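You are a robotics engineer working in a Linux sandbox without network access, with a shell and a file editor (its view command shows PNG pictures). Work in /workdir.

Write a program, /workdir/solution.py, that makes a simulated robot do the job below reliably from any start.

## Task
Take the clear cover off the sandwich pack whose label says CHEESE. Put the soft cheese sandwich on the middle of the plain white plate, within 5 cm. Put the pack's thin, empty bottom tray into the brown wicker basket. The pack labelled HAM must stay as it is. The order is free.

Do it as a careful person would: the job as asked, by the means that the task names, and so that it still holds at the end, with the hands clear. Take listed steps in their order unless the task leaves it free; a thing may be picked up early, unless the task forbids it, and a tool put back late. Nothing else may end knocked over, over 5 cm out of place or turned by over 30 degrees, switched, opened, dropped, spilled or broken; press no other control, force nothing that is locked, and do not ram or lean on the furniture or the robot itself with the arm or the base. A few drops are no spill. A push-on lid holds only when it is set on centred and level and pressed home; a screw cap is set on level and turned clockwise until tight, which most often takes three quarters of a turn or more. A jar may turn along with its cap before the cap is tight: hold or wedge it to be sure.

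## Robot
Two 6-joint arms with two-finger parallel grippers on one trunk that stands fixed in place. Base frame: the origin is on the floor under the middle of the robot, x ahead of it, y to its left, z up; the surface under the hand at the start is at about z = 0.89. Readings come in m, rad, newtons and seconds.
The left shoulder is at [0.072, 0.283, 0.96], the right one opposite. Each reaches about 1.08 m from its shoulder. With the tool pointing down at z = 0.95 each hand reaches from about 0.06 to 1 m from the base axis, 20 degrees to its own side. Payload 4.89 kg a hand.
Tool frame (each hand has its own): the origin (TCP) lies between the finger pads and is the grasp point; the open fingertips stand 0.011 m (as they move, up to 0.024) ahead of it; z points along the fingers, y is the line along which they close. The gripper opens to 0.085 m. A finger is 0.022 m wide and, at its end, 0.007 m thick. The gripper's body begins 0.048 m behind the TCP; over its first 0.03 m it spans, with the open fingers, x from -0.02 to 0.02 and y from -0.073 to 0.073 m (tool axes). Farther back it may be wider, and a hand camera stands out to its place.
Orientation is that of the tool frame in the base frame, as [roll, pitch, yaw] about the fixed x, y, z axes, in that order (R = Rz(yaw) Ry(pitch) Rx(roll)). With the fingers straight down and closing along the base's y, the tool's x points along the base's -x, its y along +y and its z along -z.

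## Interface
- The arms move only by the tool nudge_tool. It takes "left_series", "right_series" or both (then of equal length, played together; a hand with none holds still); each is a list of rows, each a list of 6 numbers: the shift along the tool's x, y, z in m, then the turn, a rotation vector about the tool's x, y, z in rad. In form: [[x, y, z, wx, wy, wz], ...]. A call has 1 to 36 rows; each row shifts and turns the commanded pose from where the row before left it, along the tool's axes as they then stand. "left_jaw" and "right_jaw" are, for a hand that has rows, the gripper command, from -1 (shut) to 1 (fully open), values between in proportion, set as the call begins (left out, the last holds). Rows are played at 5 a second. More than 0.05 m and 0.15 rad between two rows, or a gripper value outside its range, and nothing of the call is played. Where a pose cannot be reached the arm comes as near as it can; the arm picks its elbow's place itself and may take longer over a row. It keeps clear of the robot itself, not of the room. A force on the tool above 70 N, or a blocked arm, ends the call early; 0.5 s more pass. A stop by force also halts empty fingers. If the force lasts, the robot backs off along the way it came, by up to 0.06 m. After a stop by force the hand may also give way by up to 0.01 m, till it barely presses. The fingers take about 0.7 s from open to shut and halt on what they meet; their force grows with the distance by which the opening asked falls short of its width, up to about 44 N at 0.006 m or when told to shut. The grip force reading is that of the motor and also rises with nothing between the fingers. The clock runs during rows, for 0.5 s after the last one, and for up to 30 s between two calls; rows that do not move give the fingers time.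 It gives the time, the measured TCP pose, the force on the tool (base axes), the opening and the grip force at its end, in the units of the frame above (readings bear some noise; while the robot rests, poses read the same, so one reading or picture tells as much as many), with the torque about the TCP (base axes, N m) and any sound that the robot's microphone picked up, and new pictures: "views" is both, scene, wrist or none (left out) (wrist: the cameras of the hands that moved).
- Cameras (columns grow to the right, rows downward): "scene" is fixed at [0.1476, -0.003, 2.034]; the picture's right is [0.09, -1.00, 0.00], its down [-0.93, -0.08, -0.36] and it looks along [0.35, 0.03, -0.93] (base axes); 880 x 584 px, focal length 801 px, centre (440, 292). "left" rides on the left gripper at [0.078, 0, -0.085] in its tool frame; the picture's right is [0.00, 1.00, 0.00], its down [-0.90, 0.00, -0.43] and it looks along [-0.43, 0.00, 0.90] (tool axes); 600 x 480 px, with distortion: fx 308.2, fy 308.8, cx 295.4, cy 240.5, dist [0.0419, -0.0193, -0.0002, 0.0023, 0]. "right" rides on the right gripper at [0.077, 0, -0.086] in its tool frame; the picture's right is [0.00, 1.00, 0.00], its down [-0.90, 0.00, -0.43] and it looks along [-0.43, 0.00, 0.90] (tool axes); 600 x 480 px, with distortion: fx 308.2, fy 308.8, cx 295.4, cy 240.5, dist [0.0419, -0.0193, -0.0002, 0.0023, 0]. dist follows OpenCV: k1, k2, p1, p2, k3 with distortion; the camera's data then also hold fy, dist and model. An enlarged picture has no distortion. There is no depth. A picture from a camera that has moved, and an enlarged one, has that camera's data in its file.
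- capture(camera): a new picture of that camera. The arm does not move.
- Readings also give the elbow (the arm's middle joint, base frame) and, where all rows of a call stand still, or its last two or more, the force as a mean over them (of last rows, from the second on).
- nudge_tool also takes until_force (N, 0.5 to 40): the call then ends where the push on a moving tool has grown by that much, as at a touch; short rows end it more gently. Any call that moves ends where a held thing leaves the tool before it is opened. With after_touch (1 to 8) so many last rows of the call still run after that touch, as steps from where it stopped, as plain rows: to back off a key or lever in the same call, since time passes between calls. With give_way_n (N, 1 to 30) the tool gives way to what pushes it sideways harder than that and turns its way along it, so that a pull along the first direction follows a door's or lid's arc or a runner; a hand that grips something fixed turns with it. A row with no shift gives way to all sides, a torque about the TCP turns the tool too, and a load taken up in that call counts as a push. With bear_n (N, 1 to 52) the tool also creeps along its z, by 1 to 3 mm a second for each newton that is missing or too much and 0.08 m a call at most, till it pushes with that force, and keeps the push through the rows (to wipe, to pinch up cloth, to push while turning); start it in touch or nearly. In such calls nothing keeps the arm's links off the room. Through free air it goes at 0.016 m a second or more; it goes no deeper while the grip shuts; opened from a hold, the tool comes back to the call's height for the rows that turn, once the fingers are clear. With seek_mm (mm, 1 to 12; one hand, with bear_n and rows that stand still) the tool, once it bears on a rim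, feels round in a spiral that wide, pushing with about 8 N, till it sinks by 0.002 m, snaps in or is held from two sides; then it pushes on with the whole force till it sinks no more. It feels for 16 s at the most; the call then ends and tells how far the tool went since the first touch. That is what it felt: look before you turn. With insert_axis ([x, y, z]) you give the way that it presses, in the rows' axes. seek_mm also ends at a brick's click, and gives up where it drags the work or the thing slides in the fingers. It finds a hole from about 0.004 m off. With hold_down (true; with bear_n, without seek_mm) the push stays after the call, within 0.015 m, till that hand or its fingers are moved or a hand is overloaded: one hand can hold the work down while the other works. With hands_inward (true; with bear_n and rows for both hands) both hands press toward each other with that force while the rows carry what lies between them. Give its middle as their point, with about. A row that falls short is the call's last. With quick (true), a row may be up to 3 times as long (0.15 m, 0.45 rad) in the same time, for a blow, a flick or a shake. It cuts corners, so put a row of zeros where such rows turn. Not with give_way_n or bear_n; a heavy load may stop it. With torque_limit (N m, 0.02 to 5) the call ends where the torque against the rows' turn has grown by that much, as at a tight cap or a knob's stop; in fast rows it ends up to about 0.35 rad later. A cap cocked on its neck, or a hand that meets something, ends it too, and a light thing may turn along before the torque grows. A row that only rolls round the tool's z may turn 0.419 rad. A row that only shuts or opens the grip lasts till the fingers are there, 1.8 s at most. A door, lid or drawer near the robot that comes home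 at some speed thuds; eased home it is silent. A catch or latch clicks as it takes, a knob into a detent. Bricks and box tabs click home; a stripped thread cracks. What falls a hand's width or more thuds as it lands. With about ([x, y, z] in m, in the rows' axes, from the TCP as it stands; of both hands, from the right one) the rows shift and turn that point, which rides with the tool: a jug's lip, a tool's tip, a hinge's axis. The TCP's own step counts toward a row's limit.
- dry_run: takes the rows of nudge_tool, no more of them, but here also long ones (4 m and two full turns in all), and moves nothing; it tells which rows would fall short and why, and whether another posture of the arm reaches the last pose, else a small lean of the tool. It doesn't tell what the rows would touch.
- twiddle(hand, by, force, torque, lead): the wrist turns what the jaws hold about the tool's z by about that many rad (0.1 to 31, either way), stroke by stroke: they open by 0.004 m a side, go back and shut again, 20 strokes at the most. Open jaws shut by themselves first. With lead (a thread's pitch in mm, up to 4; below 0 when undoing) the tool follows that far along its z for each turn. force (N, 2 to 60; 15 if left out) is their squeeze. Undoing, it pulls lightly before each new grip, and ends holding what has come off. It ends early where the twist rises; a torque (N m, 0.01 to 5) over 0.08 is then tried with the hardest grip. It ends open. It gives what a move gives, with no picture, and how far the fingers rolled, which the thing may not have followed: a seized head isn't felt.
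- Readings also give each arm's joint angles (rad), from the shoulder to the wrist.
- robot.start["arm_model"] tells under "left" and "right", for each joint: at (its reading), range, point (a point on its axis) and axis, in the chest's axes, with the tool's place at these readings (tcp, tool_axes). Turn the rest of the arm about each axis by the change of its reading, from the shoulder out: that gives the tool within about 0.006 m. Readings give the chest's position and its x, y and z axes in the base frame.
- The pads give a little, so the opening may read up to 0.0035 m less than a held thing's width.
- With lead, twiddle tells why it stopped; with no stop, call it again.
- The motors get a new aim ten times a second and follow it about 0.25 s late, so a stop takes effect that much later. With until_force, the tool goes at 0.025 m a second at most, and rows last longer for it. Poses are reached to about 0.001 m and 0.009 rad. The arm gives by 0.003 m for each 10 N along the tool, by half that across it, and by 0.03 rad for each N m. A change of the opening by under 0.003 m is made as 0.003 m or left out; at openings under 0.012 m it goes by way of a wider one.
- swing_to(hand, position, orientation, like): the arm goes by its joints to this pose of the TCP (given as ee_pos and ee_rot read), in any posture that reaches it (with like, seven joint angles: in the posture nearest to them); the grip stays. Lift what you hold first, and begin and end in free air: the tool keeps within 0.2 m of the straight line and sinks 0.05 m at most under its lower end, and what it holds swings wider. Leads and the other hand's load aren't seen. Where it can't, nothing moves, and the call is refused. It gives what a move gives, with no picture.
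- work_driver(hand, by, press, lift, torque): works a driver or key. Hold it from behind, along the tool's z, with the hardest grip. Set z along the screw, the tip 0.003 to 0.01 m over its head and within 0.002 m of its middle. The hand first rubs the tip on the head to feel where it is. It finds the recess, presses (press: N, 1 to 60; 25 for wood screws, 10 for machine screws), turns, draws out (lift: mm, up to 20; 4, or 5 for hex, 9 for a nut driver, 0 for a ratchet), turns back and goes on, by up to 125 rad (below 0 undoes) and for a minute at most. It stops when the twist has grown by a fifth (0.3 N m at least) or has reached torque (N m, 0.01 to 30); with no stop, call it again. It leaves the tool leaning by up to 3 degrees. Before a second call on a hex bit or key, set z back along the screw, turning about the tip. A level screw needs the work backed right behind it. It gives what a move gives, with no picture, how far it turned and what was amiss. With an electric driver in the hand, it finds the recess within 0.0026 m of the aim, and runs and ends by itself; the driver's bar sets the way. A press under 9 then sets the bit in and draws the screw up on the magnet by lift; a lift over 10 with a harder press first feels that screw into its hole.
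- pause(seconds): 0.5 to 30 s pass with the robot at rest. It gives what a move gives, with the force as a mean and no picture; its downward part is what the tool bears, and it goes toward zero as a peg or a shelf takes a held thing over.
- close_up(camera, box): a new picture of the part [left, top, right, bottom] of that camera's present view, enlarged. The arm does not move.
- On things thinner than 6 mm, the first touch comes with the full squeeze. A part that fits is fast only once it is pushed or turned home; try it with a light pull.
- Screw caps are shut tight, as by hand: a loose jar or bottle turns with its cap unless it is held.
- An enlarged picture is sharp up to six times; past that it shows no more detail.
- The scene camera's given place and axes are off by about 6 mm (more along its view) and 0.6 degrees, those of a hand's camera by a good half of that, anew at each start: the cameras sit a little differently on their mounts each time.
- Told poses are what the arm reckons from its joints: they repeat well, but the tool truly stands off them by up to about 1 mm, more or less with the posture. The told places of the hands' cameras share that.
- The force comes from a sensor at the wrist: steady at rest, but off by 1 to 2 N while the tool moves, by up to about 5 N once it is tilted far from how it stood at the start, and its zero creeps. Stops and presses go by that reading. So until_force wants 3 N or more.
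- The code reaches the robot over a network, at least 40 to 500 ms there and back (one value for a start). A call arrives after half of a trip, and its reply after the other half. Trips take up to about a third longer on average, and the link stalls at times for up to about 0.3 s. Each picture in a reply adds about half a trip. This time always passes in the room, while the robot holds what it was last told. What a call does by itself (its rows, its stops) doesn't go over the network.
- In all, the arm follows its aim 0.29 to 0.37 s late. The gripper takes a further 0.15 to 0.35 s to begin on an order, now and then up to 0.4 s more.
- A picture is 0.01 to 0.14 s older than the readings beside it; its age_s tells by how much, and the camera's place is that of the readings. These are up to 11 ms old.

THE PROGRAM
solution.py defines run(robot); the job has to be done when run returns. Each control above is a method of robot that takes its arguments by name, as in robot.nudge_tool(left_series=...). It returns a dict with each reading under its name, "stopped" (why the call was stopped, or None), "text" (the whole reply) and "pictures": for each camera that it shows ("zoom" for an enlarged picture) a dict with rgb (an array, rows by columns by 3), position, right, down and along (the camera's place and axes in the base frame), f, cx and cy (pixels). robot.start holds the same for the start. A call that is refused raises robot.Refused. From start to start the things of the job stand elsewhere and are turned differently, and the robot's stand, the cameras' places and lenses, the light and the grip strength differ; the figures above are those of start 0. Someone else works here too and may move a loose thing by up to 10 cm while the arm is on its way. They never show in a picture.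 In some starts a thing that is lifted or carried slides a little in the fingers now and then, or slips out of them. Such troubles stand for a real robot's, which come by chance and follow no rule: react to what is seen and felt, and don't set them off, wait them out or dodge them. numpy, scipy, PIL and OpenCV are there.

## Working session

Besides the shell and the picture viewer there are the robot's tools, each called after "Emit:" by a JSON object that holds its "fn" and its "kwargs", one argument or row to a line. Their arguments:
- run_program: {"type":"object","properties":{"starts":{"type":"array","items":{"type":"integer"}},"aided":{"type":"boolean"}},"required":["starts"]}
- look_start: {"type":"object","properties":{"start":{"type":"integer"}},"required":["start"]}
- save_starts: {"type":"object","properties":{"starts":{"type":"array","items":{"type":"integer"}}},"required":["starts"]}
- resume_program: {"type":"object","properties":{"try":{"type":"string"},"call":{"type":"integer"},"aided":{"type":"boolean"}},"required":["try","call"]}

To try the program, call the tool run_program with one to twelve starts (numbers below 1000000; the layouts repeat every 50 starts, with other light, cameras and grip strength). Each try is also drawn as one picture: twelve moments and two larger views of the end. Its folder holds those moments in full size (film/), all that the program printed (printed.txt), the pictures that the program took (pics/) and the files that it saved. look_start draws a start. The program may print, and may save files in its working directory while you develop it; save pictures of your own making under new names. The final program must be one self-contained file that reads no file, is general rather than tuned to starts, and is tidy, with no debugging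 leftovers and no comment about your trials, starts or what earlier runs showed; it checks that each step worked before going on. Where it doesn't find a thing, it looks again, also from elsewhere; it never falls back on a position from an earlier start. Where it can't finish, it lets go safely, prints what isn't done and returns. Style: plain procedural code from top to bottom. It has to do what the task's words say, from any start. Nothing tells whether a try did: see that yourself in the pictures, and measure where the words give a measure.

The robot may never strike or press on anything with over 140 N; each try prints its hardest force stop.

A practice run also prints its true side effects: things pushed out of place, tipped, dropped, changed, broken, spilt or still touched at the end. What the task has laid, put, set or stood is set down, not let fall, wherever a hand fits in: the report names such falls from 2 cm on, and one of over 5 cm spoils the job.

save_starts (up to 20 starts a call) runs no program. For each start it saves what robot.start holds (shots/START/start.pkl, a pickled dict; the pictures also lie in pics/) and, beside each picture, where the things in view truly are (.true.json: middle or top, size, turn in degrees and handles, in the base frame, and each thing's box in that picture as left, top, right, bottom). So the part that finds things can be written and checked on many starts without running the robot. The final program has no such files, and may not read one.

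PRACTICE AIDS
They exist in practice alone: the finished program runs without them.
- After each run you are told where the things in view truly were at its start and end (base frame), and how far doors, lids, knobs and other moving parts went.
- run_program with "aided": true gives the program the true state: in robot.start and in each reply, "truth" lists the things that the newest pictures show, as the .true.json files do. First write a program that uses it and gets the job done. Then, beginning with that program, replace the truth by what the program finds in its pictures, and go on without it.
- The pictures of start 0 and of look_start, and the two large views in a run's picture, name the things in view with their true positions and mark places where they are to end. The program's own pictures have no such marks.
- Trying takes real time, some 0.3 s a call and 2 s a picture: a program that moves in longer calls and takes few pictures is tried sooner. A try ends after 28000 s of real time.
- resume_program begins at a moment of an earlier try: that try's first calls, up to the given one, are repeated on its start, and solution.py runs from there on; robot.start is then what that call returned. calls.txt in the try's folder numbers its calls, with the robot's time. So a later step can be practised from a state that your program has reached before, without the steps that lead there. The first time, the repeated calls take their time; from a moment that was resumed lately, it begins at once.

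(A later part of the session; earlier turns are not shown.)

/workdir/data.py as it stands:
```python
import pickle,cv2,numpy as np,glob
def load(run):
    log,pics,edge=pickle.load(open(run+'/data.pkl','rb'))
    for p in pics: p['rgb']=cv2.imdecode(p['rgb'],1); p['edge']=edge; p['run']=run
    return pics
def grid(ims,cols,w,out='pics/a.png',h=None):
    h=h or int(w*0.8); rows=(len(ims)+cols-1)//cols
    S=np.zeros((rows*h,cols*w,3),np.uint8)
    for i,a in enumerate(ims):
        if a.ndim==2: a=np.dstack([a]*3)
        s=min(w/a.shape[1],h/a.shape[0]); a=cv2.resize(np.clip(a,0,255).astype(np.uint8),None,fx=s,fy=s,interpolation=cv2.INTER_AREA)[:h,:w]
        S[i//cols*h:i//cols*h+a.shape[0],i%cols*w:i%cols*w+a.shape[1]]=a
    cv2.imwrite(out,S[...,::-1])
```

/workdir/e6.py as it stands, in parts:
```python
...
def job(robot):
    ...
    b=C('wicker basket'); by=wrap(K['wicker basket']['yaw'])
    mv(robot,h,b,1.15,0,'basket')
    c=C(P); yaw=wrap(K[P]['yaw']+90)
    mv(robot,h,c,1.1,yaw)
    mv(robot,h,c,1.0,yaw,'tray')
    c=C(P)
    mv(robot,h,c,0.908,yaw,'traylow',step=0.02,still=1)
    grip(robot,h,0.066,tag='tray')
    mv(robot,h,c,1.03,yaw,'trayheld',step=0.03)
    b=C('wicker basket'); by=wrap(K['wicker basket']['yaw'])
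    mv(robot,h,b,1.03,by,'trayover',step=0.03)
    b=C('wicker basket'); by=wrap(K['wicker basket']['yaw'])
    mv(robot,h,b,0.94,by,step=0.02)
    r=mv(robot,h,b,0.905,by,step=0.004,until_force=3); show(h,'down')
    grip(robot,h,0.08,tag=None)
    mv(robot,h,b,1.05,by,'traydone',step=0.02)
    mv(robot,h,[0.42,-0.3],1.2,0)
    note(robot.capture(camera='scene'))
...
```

Emit:
{"fn": "run_program", "kwargs": {
  "starts": [2,5,8,11,14,17,20,23],
  "aided": true
}}

```text
start 2: the program ran to its end; ended at 114 s after 57 calls; force stops 0; side effects: none; picture: runs/027_start2/film.png
truly, at the start (base frame, m): sandwich pack middle [0.62, -0.1, 0.894], turned -90.0 degrees; cheese sandwich middle [0.619, -0.1, 0.915]; side plate middle [0.604, 0.155, 0.9], turned 3.0 degrees; wicker basket middle [0.765, -0.407, 0.939], turned 22.0 degrees; sandwich pack cover middle [0.616, -0.1, 0.939], turned -90.0 degrees
truly, at the end (base frame, m): sandwich pack middle [0.764, -0.407, 0.9], turned -69.0 degrees; cheese sandwich middle [0.604, 0.154, 0.918]; side plate middle [0.604, 0.155, 0.9], turned 3.0 degrees; wicker basket middle [0.765, -0.407, 0.939], turned 22.0 degrees; sandwich pack cover middle [0.625, -0.1, 0.93], turned -90.0 degrees; sandwich pack cover middle [0.756, 0.485, 0.939], turned -96.0 degrees
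truly, parts that move: microwave door turns from 0 (shut) to 98 (open) degrees: 0 at the start, 0 to 0 on the way, 0 at the end
sw 62.4 l [0.4268, -0.1191, 0.9347] F [-0.77, -0.08, 1.22] M [0.06, -0.11, 0.03] gap 0.0456 2.2  
tray 96.5 r [0.4275, -0.119, 0.9085] F [-0.33, 0.04, 0.39] M [0.04, 0.0, -0.01] gap 0.0701 17.9  
down 107.0 r [0.7644, -0.4066, 0.9145] F [-0.6, -0.2, 0.8] M [0.01, -0.04, -0.05] gap 0.0701 17.0 stopped in row 9 (right hand): the force on the tool changed by as much as was asked; the commanded pose now lies on the row's line, as far along as the tool got ["stopped in row 9 (right hand): the force on the tool changed by as much as was asked; the commanded pose now lies on the row's line, as far along as the tool got"]

start 5: the program ran to its end; ended at 127 s after 57 calls; force stops 0; side effects: none; picture: runs/027_start5/film.png
truly, at the start (base frame, m): sandwich pack middle [0.67, -0.1, 0.894], turned -90.0 degrees; cheese sandwich middle [0.669, -0.1, 0.915]; side plate middle [0.694, 0.113, 0.9], turned -29.0 degrees; wicker basket middle [0.687, -0.413, 0.939], turned -159.0 degrees; sandwich pack cover middle [0.666, -0.1, 0.939], turned -90.0 degrees
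truly, at the end (base frame, m): sandwich pack middle [0.686, -0.413, 0.9], turned -69.0 degrees; cheese sandwich middle [0.695, 0.112, 0.918]; side plate middle [0.694, 0.113, 0.9], turned -29.0 degrees; wicker basket middle [0.687, -0.413, 0.939], turned -159.0 degrees; sandwich pack cover middle [0.676, -0.1, 0.93], turned -90.0 degrees
truly, parts that move: microwave door turns from 0 (shut) to 98 (open) degrees: 0 at the start, 0 to 0 on the way, 0 at the end
sw 71.0 l [0.4761, -0.1187, 0.9343] F [-0.21, -0.32, 1.55] M [0.06, -0.03, -0.02] gap 0.0452 3.6  
tray 109.0 r [0.4775, -0.1191, 0.9077] F [-0.03, 0.97, 0.67] M [-0.14, -0.02, 0.01] gap 0.0699 19.8  
down 119.6 r [0.6869, -0.4127, 0.914] F [0.7, 0.7, 1.2] M [-0.11, 0.11, -0.01] gap 0.0699 19.5 stopped in row 9 (right hand): the force on the tool changed by as much as was asked; the commanded pose now lies on the row's line, as far along as the tool got ["stopped in row 9 (right hand): the force on the tool changed by as much as was asked; the commanded pose now lies on the row's line, as far along as the tool got"]

start 8: the program ran to its end; ended at 21 s after 11 calls; force stops 0; side effects: none; picture: runs/027_start8/film.png
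truly, at the start (base frame, m): sandwich pack middle [0.62, -0.15, 0.894], turned -90.0 degrees; cheese sandwich middle [0.619, -0.151, 0.915]; side plate middle [0.578, 0.04, 0.9], turned 36.0 degrees; wicker basket middle [0.794, -0.47, 0.939], turned -23.0 degrees; sandwich pack cover middle [0.616, -0.15, 0.939], turned -90.0 degrees
truly, at the end (base frame, m): sandwich pack middle [0.437, -0.116, 0.894], turned -77.0 degrees; cheese sandwich middle [0.437, -0.117, 0.915]; side plate middle [0.578, 0.04, 0.9], turned 36.0 degrees; wicker basket middle [0.794, -0.47, 0.939], turned -23.0 degrees; sandwich pack cover middle [0.433, -0.117, 0.939], turned -77.0 degrees
OFF at edge [ 0.42623999 -0.11903566  0.89      ] [ 0.437 -0.116  0.894] {'name': 'sandwich pack', 'centre': [0.437, -0.116, 0.894], 'size': [0.07, 0.162, 0.009], 'yaw': -77.0, 'tilt': 0, 'foot_top_z': [0.89, 0.899]}

start 11: the program ran to its end; ended at 123 s after 57 calls; force stops 0; side effects: none; picture: runs/027_start11/film.png
truly, at the start (base frame, m): sandwich pack middle [0.62, -0.05, 0.894], turned -90.0 degrees; cheese sandwich middle [0.619, -0.051, 0.915]; side plate middle [0.678, 0.267, 0.9], turned 170.0 degrees; wicker basket middle [0.827, -0.32, 0.939], turned 76.0 degrees; sandwich pack cover middle [0.616, -0.05, 0.939], turned -90.0 degrees
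truly, at the end (base frame, m): sandwich pack middle [0.477, -0.158, 0.894], turned -76.0 degrees; cheese sandwich middle [0.679, 0.266, 0.918]; side plate middle [0.678, 0.267, 0.9], turned 170.0 degrees; wicker basket middle [0.827, -0.32, 0.939], turned 76.0 degrees; sandwich pack cover middle [0.626, -0.05, 0.93], turned -90.0 degrees
truly, parts that move: top drawer slides from 0 (shut) to 380 (open) mm: 0 at the start, 0 to 0 on the way, 0 at the end; microwave door turns from 0 (shut) to 98 (open) degrees: 0 at the start, 0 to 0 on the way, 0 at the end
sw 68.9 l [0.4264, -0.12, 0.9348] F [-0.09, 0.25, 2.02] M [-0.06, -0.07, 0.02] gap 0.0444 3.4  
tray 104.8 r [0.4282, -0.1205, 0.9104] F [0.22, -1.37, 3.93] M [-0.24, 0.04, -0.01] gap 0.0676 2.7  
down 115.0 r [0.827, -0.3195, 0.9128] F [0.8, -0.5, 1.1] M [0.07, 0.09, 0.02] gap 0.0665 0.4 stopped in row 9 (right hand): the force on the tool changed by as much as was asked; the commanded pose now lies on the row's line, as far along as the tool got ["stopped in row 9 (right hand): the force on the tool changed by as much as was asked; the commanded pose now lies on the row's line, as far along as the tool got"]

start 14: the program ran to its end; ended at 107 s after 57 calls; force stops 0; side effects: none; picture: runs/027_start14/film.png
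truly, at the start (base frame, m): sandwich pack middle [0.62, -0.1, 0.894], turned -90.0 degrees; cheese sandwich middle [0.619, -0.101, 0.915]; side plate middle [0.542, 0.393, 0.9], turned -4.0 degrees; wicker basket middle [0.726, -0.341, 0.939], turned 124.0 degrees; sandwich pack cover middle [0.616, -0.1, 0.939], turned -90.0 degrees
truly, at the end (base frame, m): sandwich pack middle [0.726, -0.34, 0.9], turned -146.0 degrees; cheese sandwich middle [0.543, 0.393, 0.918]; side plate middle [0.542, 0.393, 0.9], turned -4.0 degrees; wicker basket middle [0.726, -0.341, 0.939], turned 124.0 degrees; sandwich pack cover middle [0.624, -0.1, 0.93], turned -90.0 degrees; sandwich pack cover middle [0.756, 0.485, 0.939], turned -96.0 degrees
truly, parts that move: top drawer slides from 0 (shut) to 380 (open) mm: 0 at the start, 0 to 0 on the way, 0 at the end; toaster browning dial turns from 0 (shut) to 250 (open) degrees: 100 at the start, 100 to 100 on the way, 100 at the end
sw 60.3 l [0.4256, -0.1194, 0.9343] F [-0.22, -0.2, 1.35] M [0.02, -0.06, 0.0] gap 0.0455 3.3  
tray 92.5 r [0.4263, -0.119, 0.9077] F [0.39, 0.09, 0.78] M [-0.05, 0.08, 0.01] gap 0.07 18.7  
down 101.3 r [0.7262, -0.3404, 0.9162] F [-0.4, -0.1, 1.4] M [-0.02, -0.05, 0.0] gap 0.07 18.9 stopped in row 8 (right hand): the force on the tool changed by as much as was asked; the commanded pose now lies on the row's line, as far along as the tool got ["stopped in row 8 (right hand): the force on the tool changed by as much as was asked; the commanded pose now lies on the row's line, as far along as the tool got"]

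start 17: the program ran to its end; ended at 108 s after 57 calls; force stops 0; side effects: none; picture: runs/027_start17/film.png
truly, at the start (base frame, m): sandwich pack middle [0.62, -0.1, 0.894], turned -90.0 degrees; cheese sandwich middle [0.619, -0.101, 0.915]; side plate middle [0.748, 0.112, 0.9], turned 138.0 degrees; wicker basket middle [0.645, -0.317, 0.939], turned 30.0 degrees; sandwich pack cover middle [0.616, -0.1, 0.939], turned -90.0 degrees
truly, at the end (base frame, m): sandwich pack middle [0.645, -0.317, 0.9], turned -60.0 degrees; cheese sandwich middle [0.747, 0.112, 0.918]; side plate middle [0.748, 0.112, 0.9], turned 138.0 degrees; wicker basket middle [0.645, -0.317, 0.939], turned 30.0 degrees; sandwich pack cover middle [0.626, -0.1, 0.93], turned -89.0 degrees; sandwich pack cover middle [0.756, 0.485, 0.939], turned -96.0 degrees
sw 60.8 l [0.4275, -0.118, 0.9351] F [0.56, -0.6, 1.39] M [0.13, 0.01, 0.01] gap 0.0449 3.5  
tray 93.8 r [0.4274, -0.118, 0.9082] F [0.19, 0.42, 0.7] M [-0.06, 0.02, 0.02] gap 0.07 17.2  
down 102.5 r [0.6454, -0.3169, 0.9145] F [0.3, 0.2, 2.1] M [0.02, 0.1, 0.01] gap 0.07 17.0 stopped in row 9 (right hand): the force on the tool changed by as much as was asked; the commanded pose now lies on the row's line, as far along as the tool got ["stopped in row 9 (right hand): the force on the tool changed by as much as was asked; the commanded pose now lies on the row's line, as far along as the tool got"]

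start 20: the program ran to its end; ended at 139 s after 57 calls; force stops 1, the hardest at 70 N; side effects: basket was pushed out of place; picture: runs/027_start20/film.png
truly, at the start (base frame, m): sandwich pack middle [0.57, -0.15, 0.894], turned -90.0 degrees; cheese sandwich middle [0.569, -0.151, 0.915]; side plate middle [0.743, 0.15, 0.9], turned 104.0 degrees; wicker basket middle [0.637, -0.483, 0.939], turned -86.0 degrees; sandwich pack cover middle [0.566, -0.15, 0.939], turned -90.0 degrees
truly, at the end (base frame, m): sandwich pack middle [0.525, -0.32, 0.894], turned -55.0 degrees; cheese sandwich middle [0.743, 0.15, 0.918]; side plate middle [0.743, 0.15, 0.9], turned 104.0 degrees; wicker basket middle [0.72, -0.514, 0.939], turned -85.0 degrees; sandwich pack cover middle [0.575, -0.15, 0.93], turned -90.0 degrees; sandwich pack cover middle [0.706, 0.435, 0.939], turned -96.0 degrees; ham sandwich middle [0.71, 0.435, 0.916]; mug middle [0.67, 0.565, 0.937], turned -140.0 degrees; sandwich pack middle [0.71, 0.435, 0.894], turned -96.0 degrees
truly, parts that move: microwave door turns from 0 (shut) to 98 (open) degrees: 0 at the start, 0 to 0 on the way, 0 at the end
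sw 75.4 l [0.3773, -0.1201, 0.9341] F [0.08, 0.36, 1.15] M [-0.03, 0.03, 0.0] gap 0.0449 3.2  
tray 116.1 r [0.3763, -0.1192, 0.908] F [0.01, 0.91, 0.33] M [-0.12, -0.03, 0.0] gap 0.07 18.2  
MOVED wicker basket 124.7 [0.637, -0.483, 0.939] -86.0 [0.721, -0.515, 0.939] -85.0 [0.4203, 0.3797, 1.2018] [0.636, -0.477, 0.9556]
down 126.0 r [0.6366, -0.4773, 0.9566] F [-0.9, 3.1, 3.8] M [-0.17, -0.01, -0.03] gap 0.0717 1.7 stopped in row 2 (right hand): the force on the tool changed by as much as was asked; the commanded pose now lies on the row's line, as far along as the tool got ['stops so far: 1, the hardest at 70 N', "stopped in row 2 (right hand): the force on the tool changed by as much as was asked; the commanded pose now lies on the row's line, as far along as the tool got"]

start 23: the program ran to its end; ended at 123 s after 57 calls; force stops 0; side effects: none; picture: runs/027_start23/film.png
truly, at the start (base frame, m): sandwich pack middle [0.57, -0.05, 0.894], turned -90.0 degrees; cheese sandwich middle [0.569, -0.05, 0.915]; side plate middle [0.493, 0.353, 0.9], turned -76.0 degrees; wicker basket middle [0.784, -0.263, 0.939], turned -113.0 degrees; sandwich pack cover middle [0.566, -0.05, 0.939], turned -90.0 degrees
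truly, at the end (base frame, m): sandwich pack middle [0.784, -0.263, 0.9], turned -23.0 degrees; cheese sandwich middle [0.494, 0.352, 0.918]; side plate middle [0.493, 0.353, 0.9], turned -76.0 degrees; wicker basket middle [0.784, -0.263, 0.939], turned -113.0 degrees; sandwich pack cover middle [0.575, -0.051, 0.93], turned -90.0 degrees; sandwich pack cover middle [0.706, 0.535, 0.939], turned -96.0 degrees; ham sandwich middle [0.71, 0.535, 0.916]; sandwich pack middle [0.71, 0.535, 0.894], turned -96.0 degrees
truly, parts that move: top drawer slides from 0 (shut) to 380 (open) mm: 0 at the start, 0 to 0 on the way, 0 at the end
sw 68.7 l [0.3762, -0.1202, 0.9343] F [-0.47, 0.51, 1.72] M [-0.06, -0.06, 0.01] gap 0.0427 4.3  
tray 104.7 r [0.3749, -0.1181, 0.9087] F [-0.05, -0.25, 0.09] M [0.02, 0.01, 0.01] gap 0.0701 19.6  
down 115.5 r [0.7837, -0.2633, 0.9149] F [-0.1, -0.5, 0.8] M [0.14, 0.0, -0.02] gap 0.0701 19.7 stopped in row 9 (right hand): the force on the tool changed by as much as was asked; the commanded pose now lies on the row's line, as far along as the tool got ["stopped in row 9 (right hand): the force on the tool changed by as much as was asked; the commanded pose now lies on the row's line, as far along as the tool got"]
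```

```bash
cd /workdir; cat showlog.py; python - <<'E'
from data import *
import pickle
ims=[]
for run,tags in (('027_start20',('basket','trayheld','trayover','traydone')),('027_start8',('pack','packlow','carried','atedge')),('027_start11',('sandwich','tray','traylow','trayheld'))):
    for p in load('runs/'+run):
        if p['tag'] in tags and p['cam']!='scene':
            a=p['rgb'].copy(); cv2.putText(a,run[4:]+' '+str(p['tag']),(5,25),0,0.9,(255,255,0),2); ims.append(a)
grid(ims,4,480)
for run,a,b in (('027_start20',44,60),('027_start8',2,12),('027_start11',40,52)):
    log=pickle.load(open('runs/'+run+'/data.pkl','rb'))[0]
    print(run)
    for l in log[a:b]: print(l['clock'],l['R'],l['gr'],l['fr'],l['K']['sandwich pack']['centre'],l['K']['sandwich pack']['yaw'],l['K']['wicker basket']['centre'],l['heard'],(l['stop'] or '')[:80])
E
```

```text
import pickle,sys
log,pics,edge=pickle.load(open(sys.argv[1]+'/data.pkl','rb'))
for i,l in enumerate(log):
    if i<int(sys.argv[2]) or i>int(sys.argv[3]): continue
    t=l['K']['sandwich pack']
    print(i,l['clock'],'R',l['R'],l['gr'],l['fr'],'tray',t['centre'],t['yaw'],t['tilt'],t['foot_top_z'],(l['stop'] or '')[:90],l['heard'])
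027_start20
103.5 [0.4502, -0.1501, 1.15] 0.0853 0.2 [0.376, -0.12, 0.894] -75.0 [0.637, -0.483, 0.939] [] 
106.6 [0.6371, -0.4829, 1.1503] 0.0853 0.0 [0.376, -0.12, 0.894] -75.0 [0.637, -0.483, 0.939] [] 
110.2 [0.3758, -0.1202, 1.0996] 0.0853 0.2 [0.376, -0.12, 0.894] -75.0 [0.637, -0.483, 0.939] [] 
111.9 [0.375, -0.1202, 0.9994] 0.0853 0.1 [0.376, -0.12, 0.894] -75.0 [0.637, -0.483, 0.939] [] 
114.3 [0.3766, -0.1192, 0.909] 0.0853 0.0 [0.376, -0.12, 0.894] -75.0 [0.637, -0.483, 0.939] [] 
116.1 [0.3763, -0.1192, 0.908] 0.07 18.2 [0.376, -0.119, 0.895] -75.0 [0.637, -0.483, 0.939] [] 
118.2 [0.3763, -0.1205, 1.0306] 0.07 18.8 [0.376, -0.121, 1.017] -75.0 [0.637, -0.483, 0.939] [] 
121.4 [0.5473, -0.3573, 1.0307] 0.0643 0.0 [0.525, -0.32, 0.894] -55.0 [0.637, -0.483, 0.939] [] stopped in row 10 (right hand): the held thing left the tool; the commanded pose
124.7 [0.636, -0.477, 0.9556] 0.0717 1.2 [0.525, -0.32, 0.894] -55.0 [0.721, -0.515, 0.939] [] stopped in row 9 (right hand): the force on the tool passed its limit at 70 N (t
126.0 [0.6366, -0.4773, 0.9566] 0.0717 1.7 [0.525, -0.32, 0.894] -55.0 [0.721, -0.515, 0.939] [] stopped in row 2 (right hand): the force on the tool changed by as much as was a
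132.6 [0.6373, -0.4777, 0.9673] 0.0762 0.1 [0.525, -0.32, 0.894] -55.0 [0.72, -0.515, 0.94] [] 
134.8 [0.635, -0.4821, 1.0374] 0.0802 0.0 [0.525, -0.32, 0.894] -55.0 [0.72, -0.514, 0.939] [] 
138.4 [0.4193, -0.3007, 1.1992] 0.0802 0.3 [0.525, -0.32, 0.894] -55.0 [0.72, -0.514, 0.939] [] 
138.4 [0.4193, -0.3007, 1.1992] 0.0802 0.3 [0.525, -0.32, 0.894] -55.0 [0.72, -0.514, 0.939] [] 
027_start8
3.9 [0.4996, -0.1497, 1.1503] 0.0851 0.0 [0.62, -0.15, 0.894] -90.0 [0.794, -0.47, 0.939] [] 
3.9 [0.4996, -0.1497, 1.1503] 0.0851 0.0 [0.62, -0.15, 0.894] -90.0 [0.794, -0.47, 0.939] [] 
6.5 [0.6207, -0.1496, 1.0403] 0.0851 0.0 [0.62, -0.15, 0.894] -90.0 [0.794, -0.47, 0.939] [] 
8.8 [0.6207, -0.1499, 0.9517] 0.0851 0.0 [0.62, -0.15, 0.894] -90.0 [0.794, -0.47, 0.939] [] 
11.2 [0.6207, -0.1499, 0.952] 0.066 22.0 [0.62, -0.15, 0.894] -90.0 [0.794, -0.47, 0.939] [] 
12.3 [0.6194, -0.1507, 0.9635] 0.066 21.8 [0.619, -0.151, 0.906] -90.0 [0.794, -0.47, 0.939] [] 
15.3 [0.4267, -0.1186, 0.9649] 0.0653 21.7 [0.437, -0.116, 0.895] -77.0 [0.794, -0.47, 0.939] [] 
16.9 [0.4273, -0.1182, 0.9612] 0.0657 22.1 [0.437, -0.116, 0.894] -77.0 [0.794, -0.47, 0.939] [] 
19.4 [0.4274, -0.1182, 0.9614] 0.0851 0.1 [0.437, -0.116, 0.894] -77.0 [0.794, -0.47, 0.939] [] 
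20.7 [0.4258, -0.1195, 1.0304] 0.0851 0.1 [0.437, -0.116, 0.894] -77.0 [0.794, -0.47, 0.939] [] 
027_start11
82.1 [0.3196, -0.1472, 0.8859] 0.0851 0.0 [0.427, -0.12, 0.894] -75.0 [0.827, -0.32, 0.939] [] 
84.6 [0.3197, -0.1472, 0.8859] 0.0851 0.1 [0.427, -0.12, 0.894] -75.0 [0.827, -0.32, 0.939] [] 
86.5 [0.3182, -0.1483, 1.0505] 0.0851 0.0 [0.427, -0.12, 0.894] -75.0 [0.827, -0.32, 0.939] [] 
88.3 [0.4505, -0.1001, 1.1497] 0.0851 0.0 [0.427, -0.12, 0.894] -75.0 [0.827, -0.32, 0.939] [] 
93.2 [0.4502, -0.1497, 1.1504] 0.0851 0.0 [0.427, -0.12, 0.894] -75.0 [0.827, -0.32, 0.939] [] 
96.2 [0.8269, -0.319, 1.151] 0.0851 0.1 [0.427, -0.12, 0.894] -75.0 [0.827, -0.32, 0.939] [] 
99.6 [0.4269, -0.122, 1.0976] 0.0851 0.0 [0.427, -0.12, 0.894] -75.0 [0.827, -0.32, 0.939] [] 
101.1 [0.426, -0.1195, 1.0001] 0.0851 0.0 [0.427, -0.12, 0.894] -75.0 [0.827, -0.32, 0.939] [] 
103.2 [0.4279, -0.12, 0.908] 0.0851 0.2 [0.478, -0.162, 0.894] -76.0 [0.827, -0.32, 0.939] [] 
104.8 [0.4282, -0.1205, 0.9104] 0.0676 2.7 [0.477, -0.159, 0.894] -76.0 [0.827, -0.32, 0.939] [] 
106.4 [0.4271, -0.1208, 1.0274] 0.0665 0.1 [0.477, -0.158, 0.894] -76.0 [0.827, -0.32, 0.939] [] 
110.4 [0.8268, -0.3206, 1.0284] 0.0665 0.2 [0.477, -0.158, 0.894] -76.0 [0.827, -0.32, 0.939] [] 
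```

View /workdir/pics/a.png

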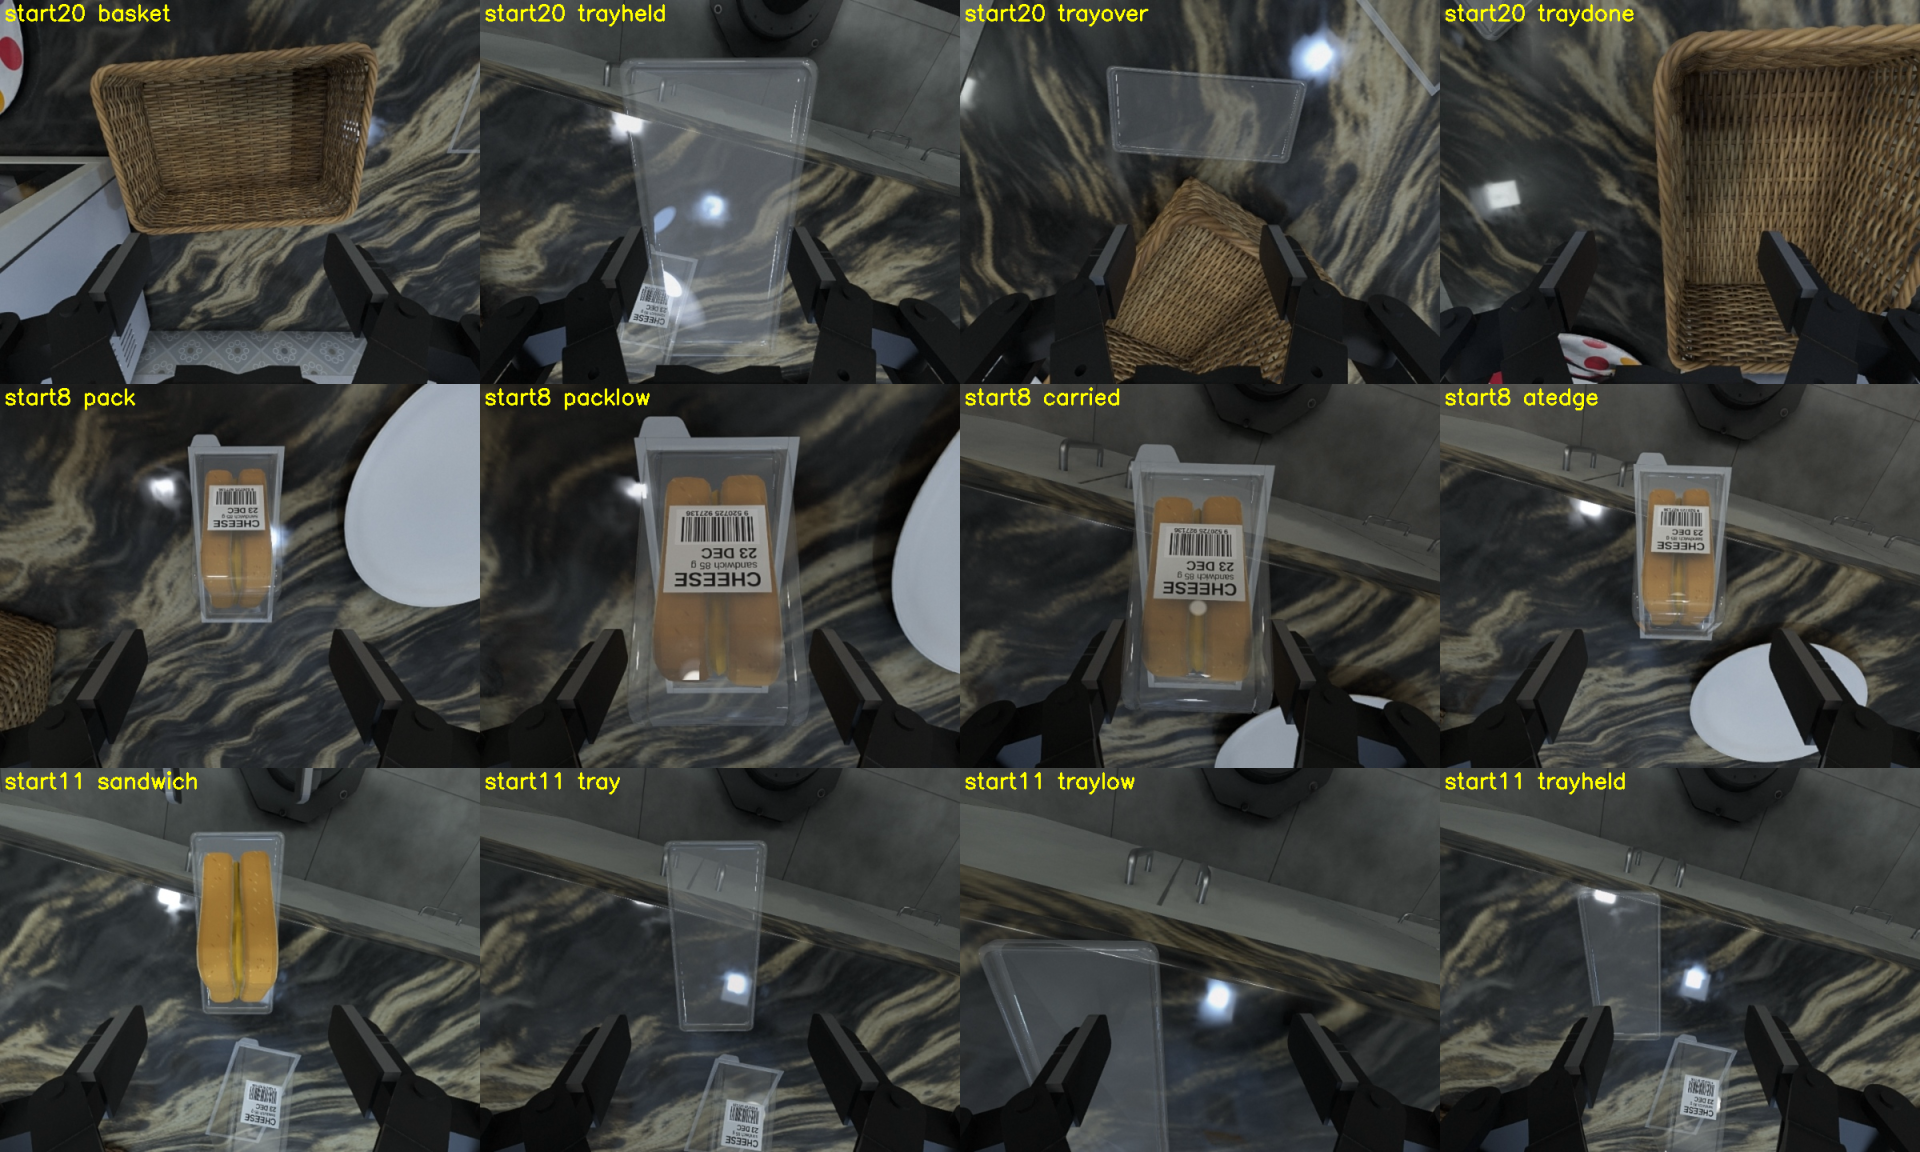

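```bash
cd /workdir; cat > ds.py <<'E'
from data import *
import glob
RUNS=sorted(glob.glob('runs/010_*'))+sorted(glob.glob('runs/027_*'))
def pics(tags=None,cams=('left','right'),runs=None):
    for r in runs or RUNS:
        log,P,edge=pickle.load(open(r+'/data.pkl','rb'))[:3]
        for p in P:
            if p['cam'] in cams and (tags is None or p['tag'] in tags):
                p['rgb']=cv2.imdecode(p['rgb'],1); p['edge']=edge; p['run']=r[5:]
                yield p
def lab(a,t):
    a=np.clip(a,0,255).astype(np.uint8)
    if a.ndim==2: a=np.dstack([a]*3)
    a=np.ascontiguousarray(a); s=a.shape[1]/600
    cv2.putText(a,t,(3,int(25*s)+3),0,0.9*s,(255,255,0),max(1,int(2*s))); return a
E
python - <<'E'
from ds import *
ims=[]
def feats(rgb):
    f=np.log(cv2.GaussianBlur(rgb.astype(np.float32),(0,0),1.0)+6)
    f-=np.median(f[:280].reshape(-1,3),0)
    return f[...,0],f[...,1],f[...,2]
k=0
for p in pics(('tray','traydone','basket','atedge')):
    if p['run'] not in('027_start17','027_start2'): continue
    r,g,b=feats(p['rgb'])
    ims+= [lab(p['rgb'],p['run']+p['tag']),lab(128+b*110,'b'),lab(128+(b-1.2*(r-b))*110,'b-1.2(r-b)'),lab(60+(r-b)*200,'r-b'),lab(60+(r-g)*500,'r-g')]
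grid(ims,5,330)
E
```

```text
(no output)
```

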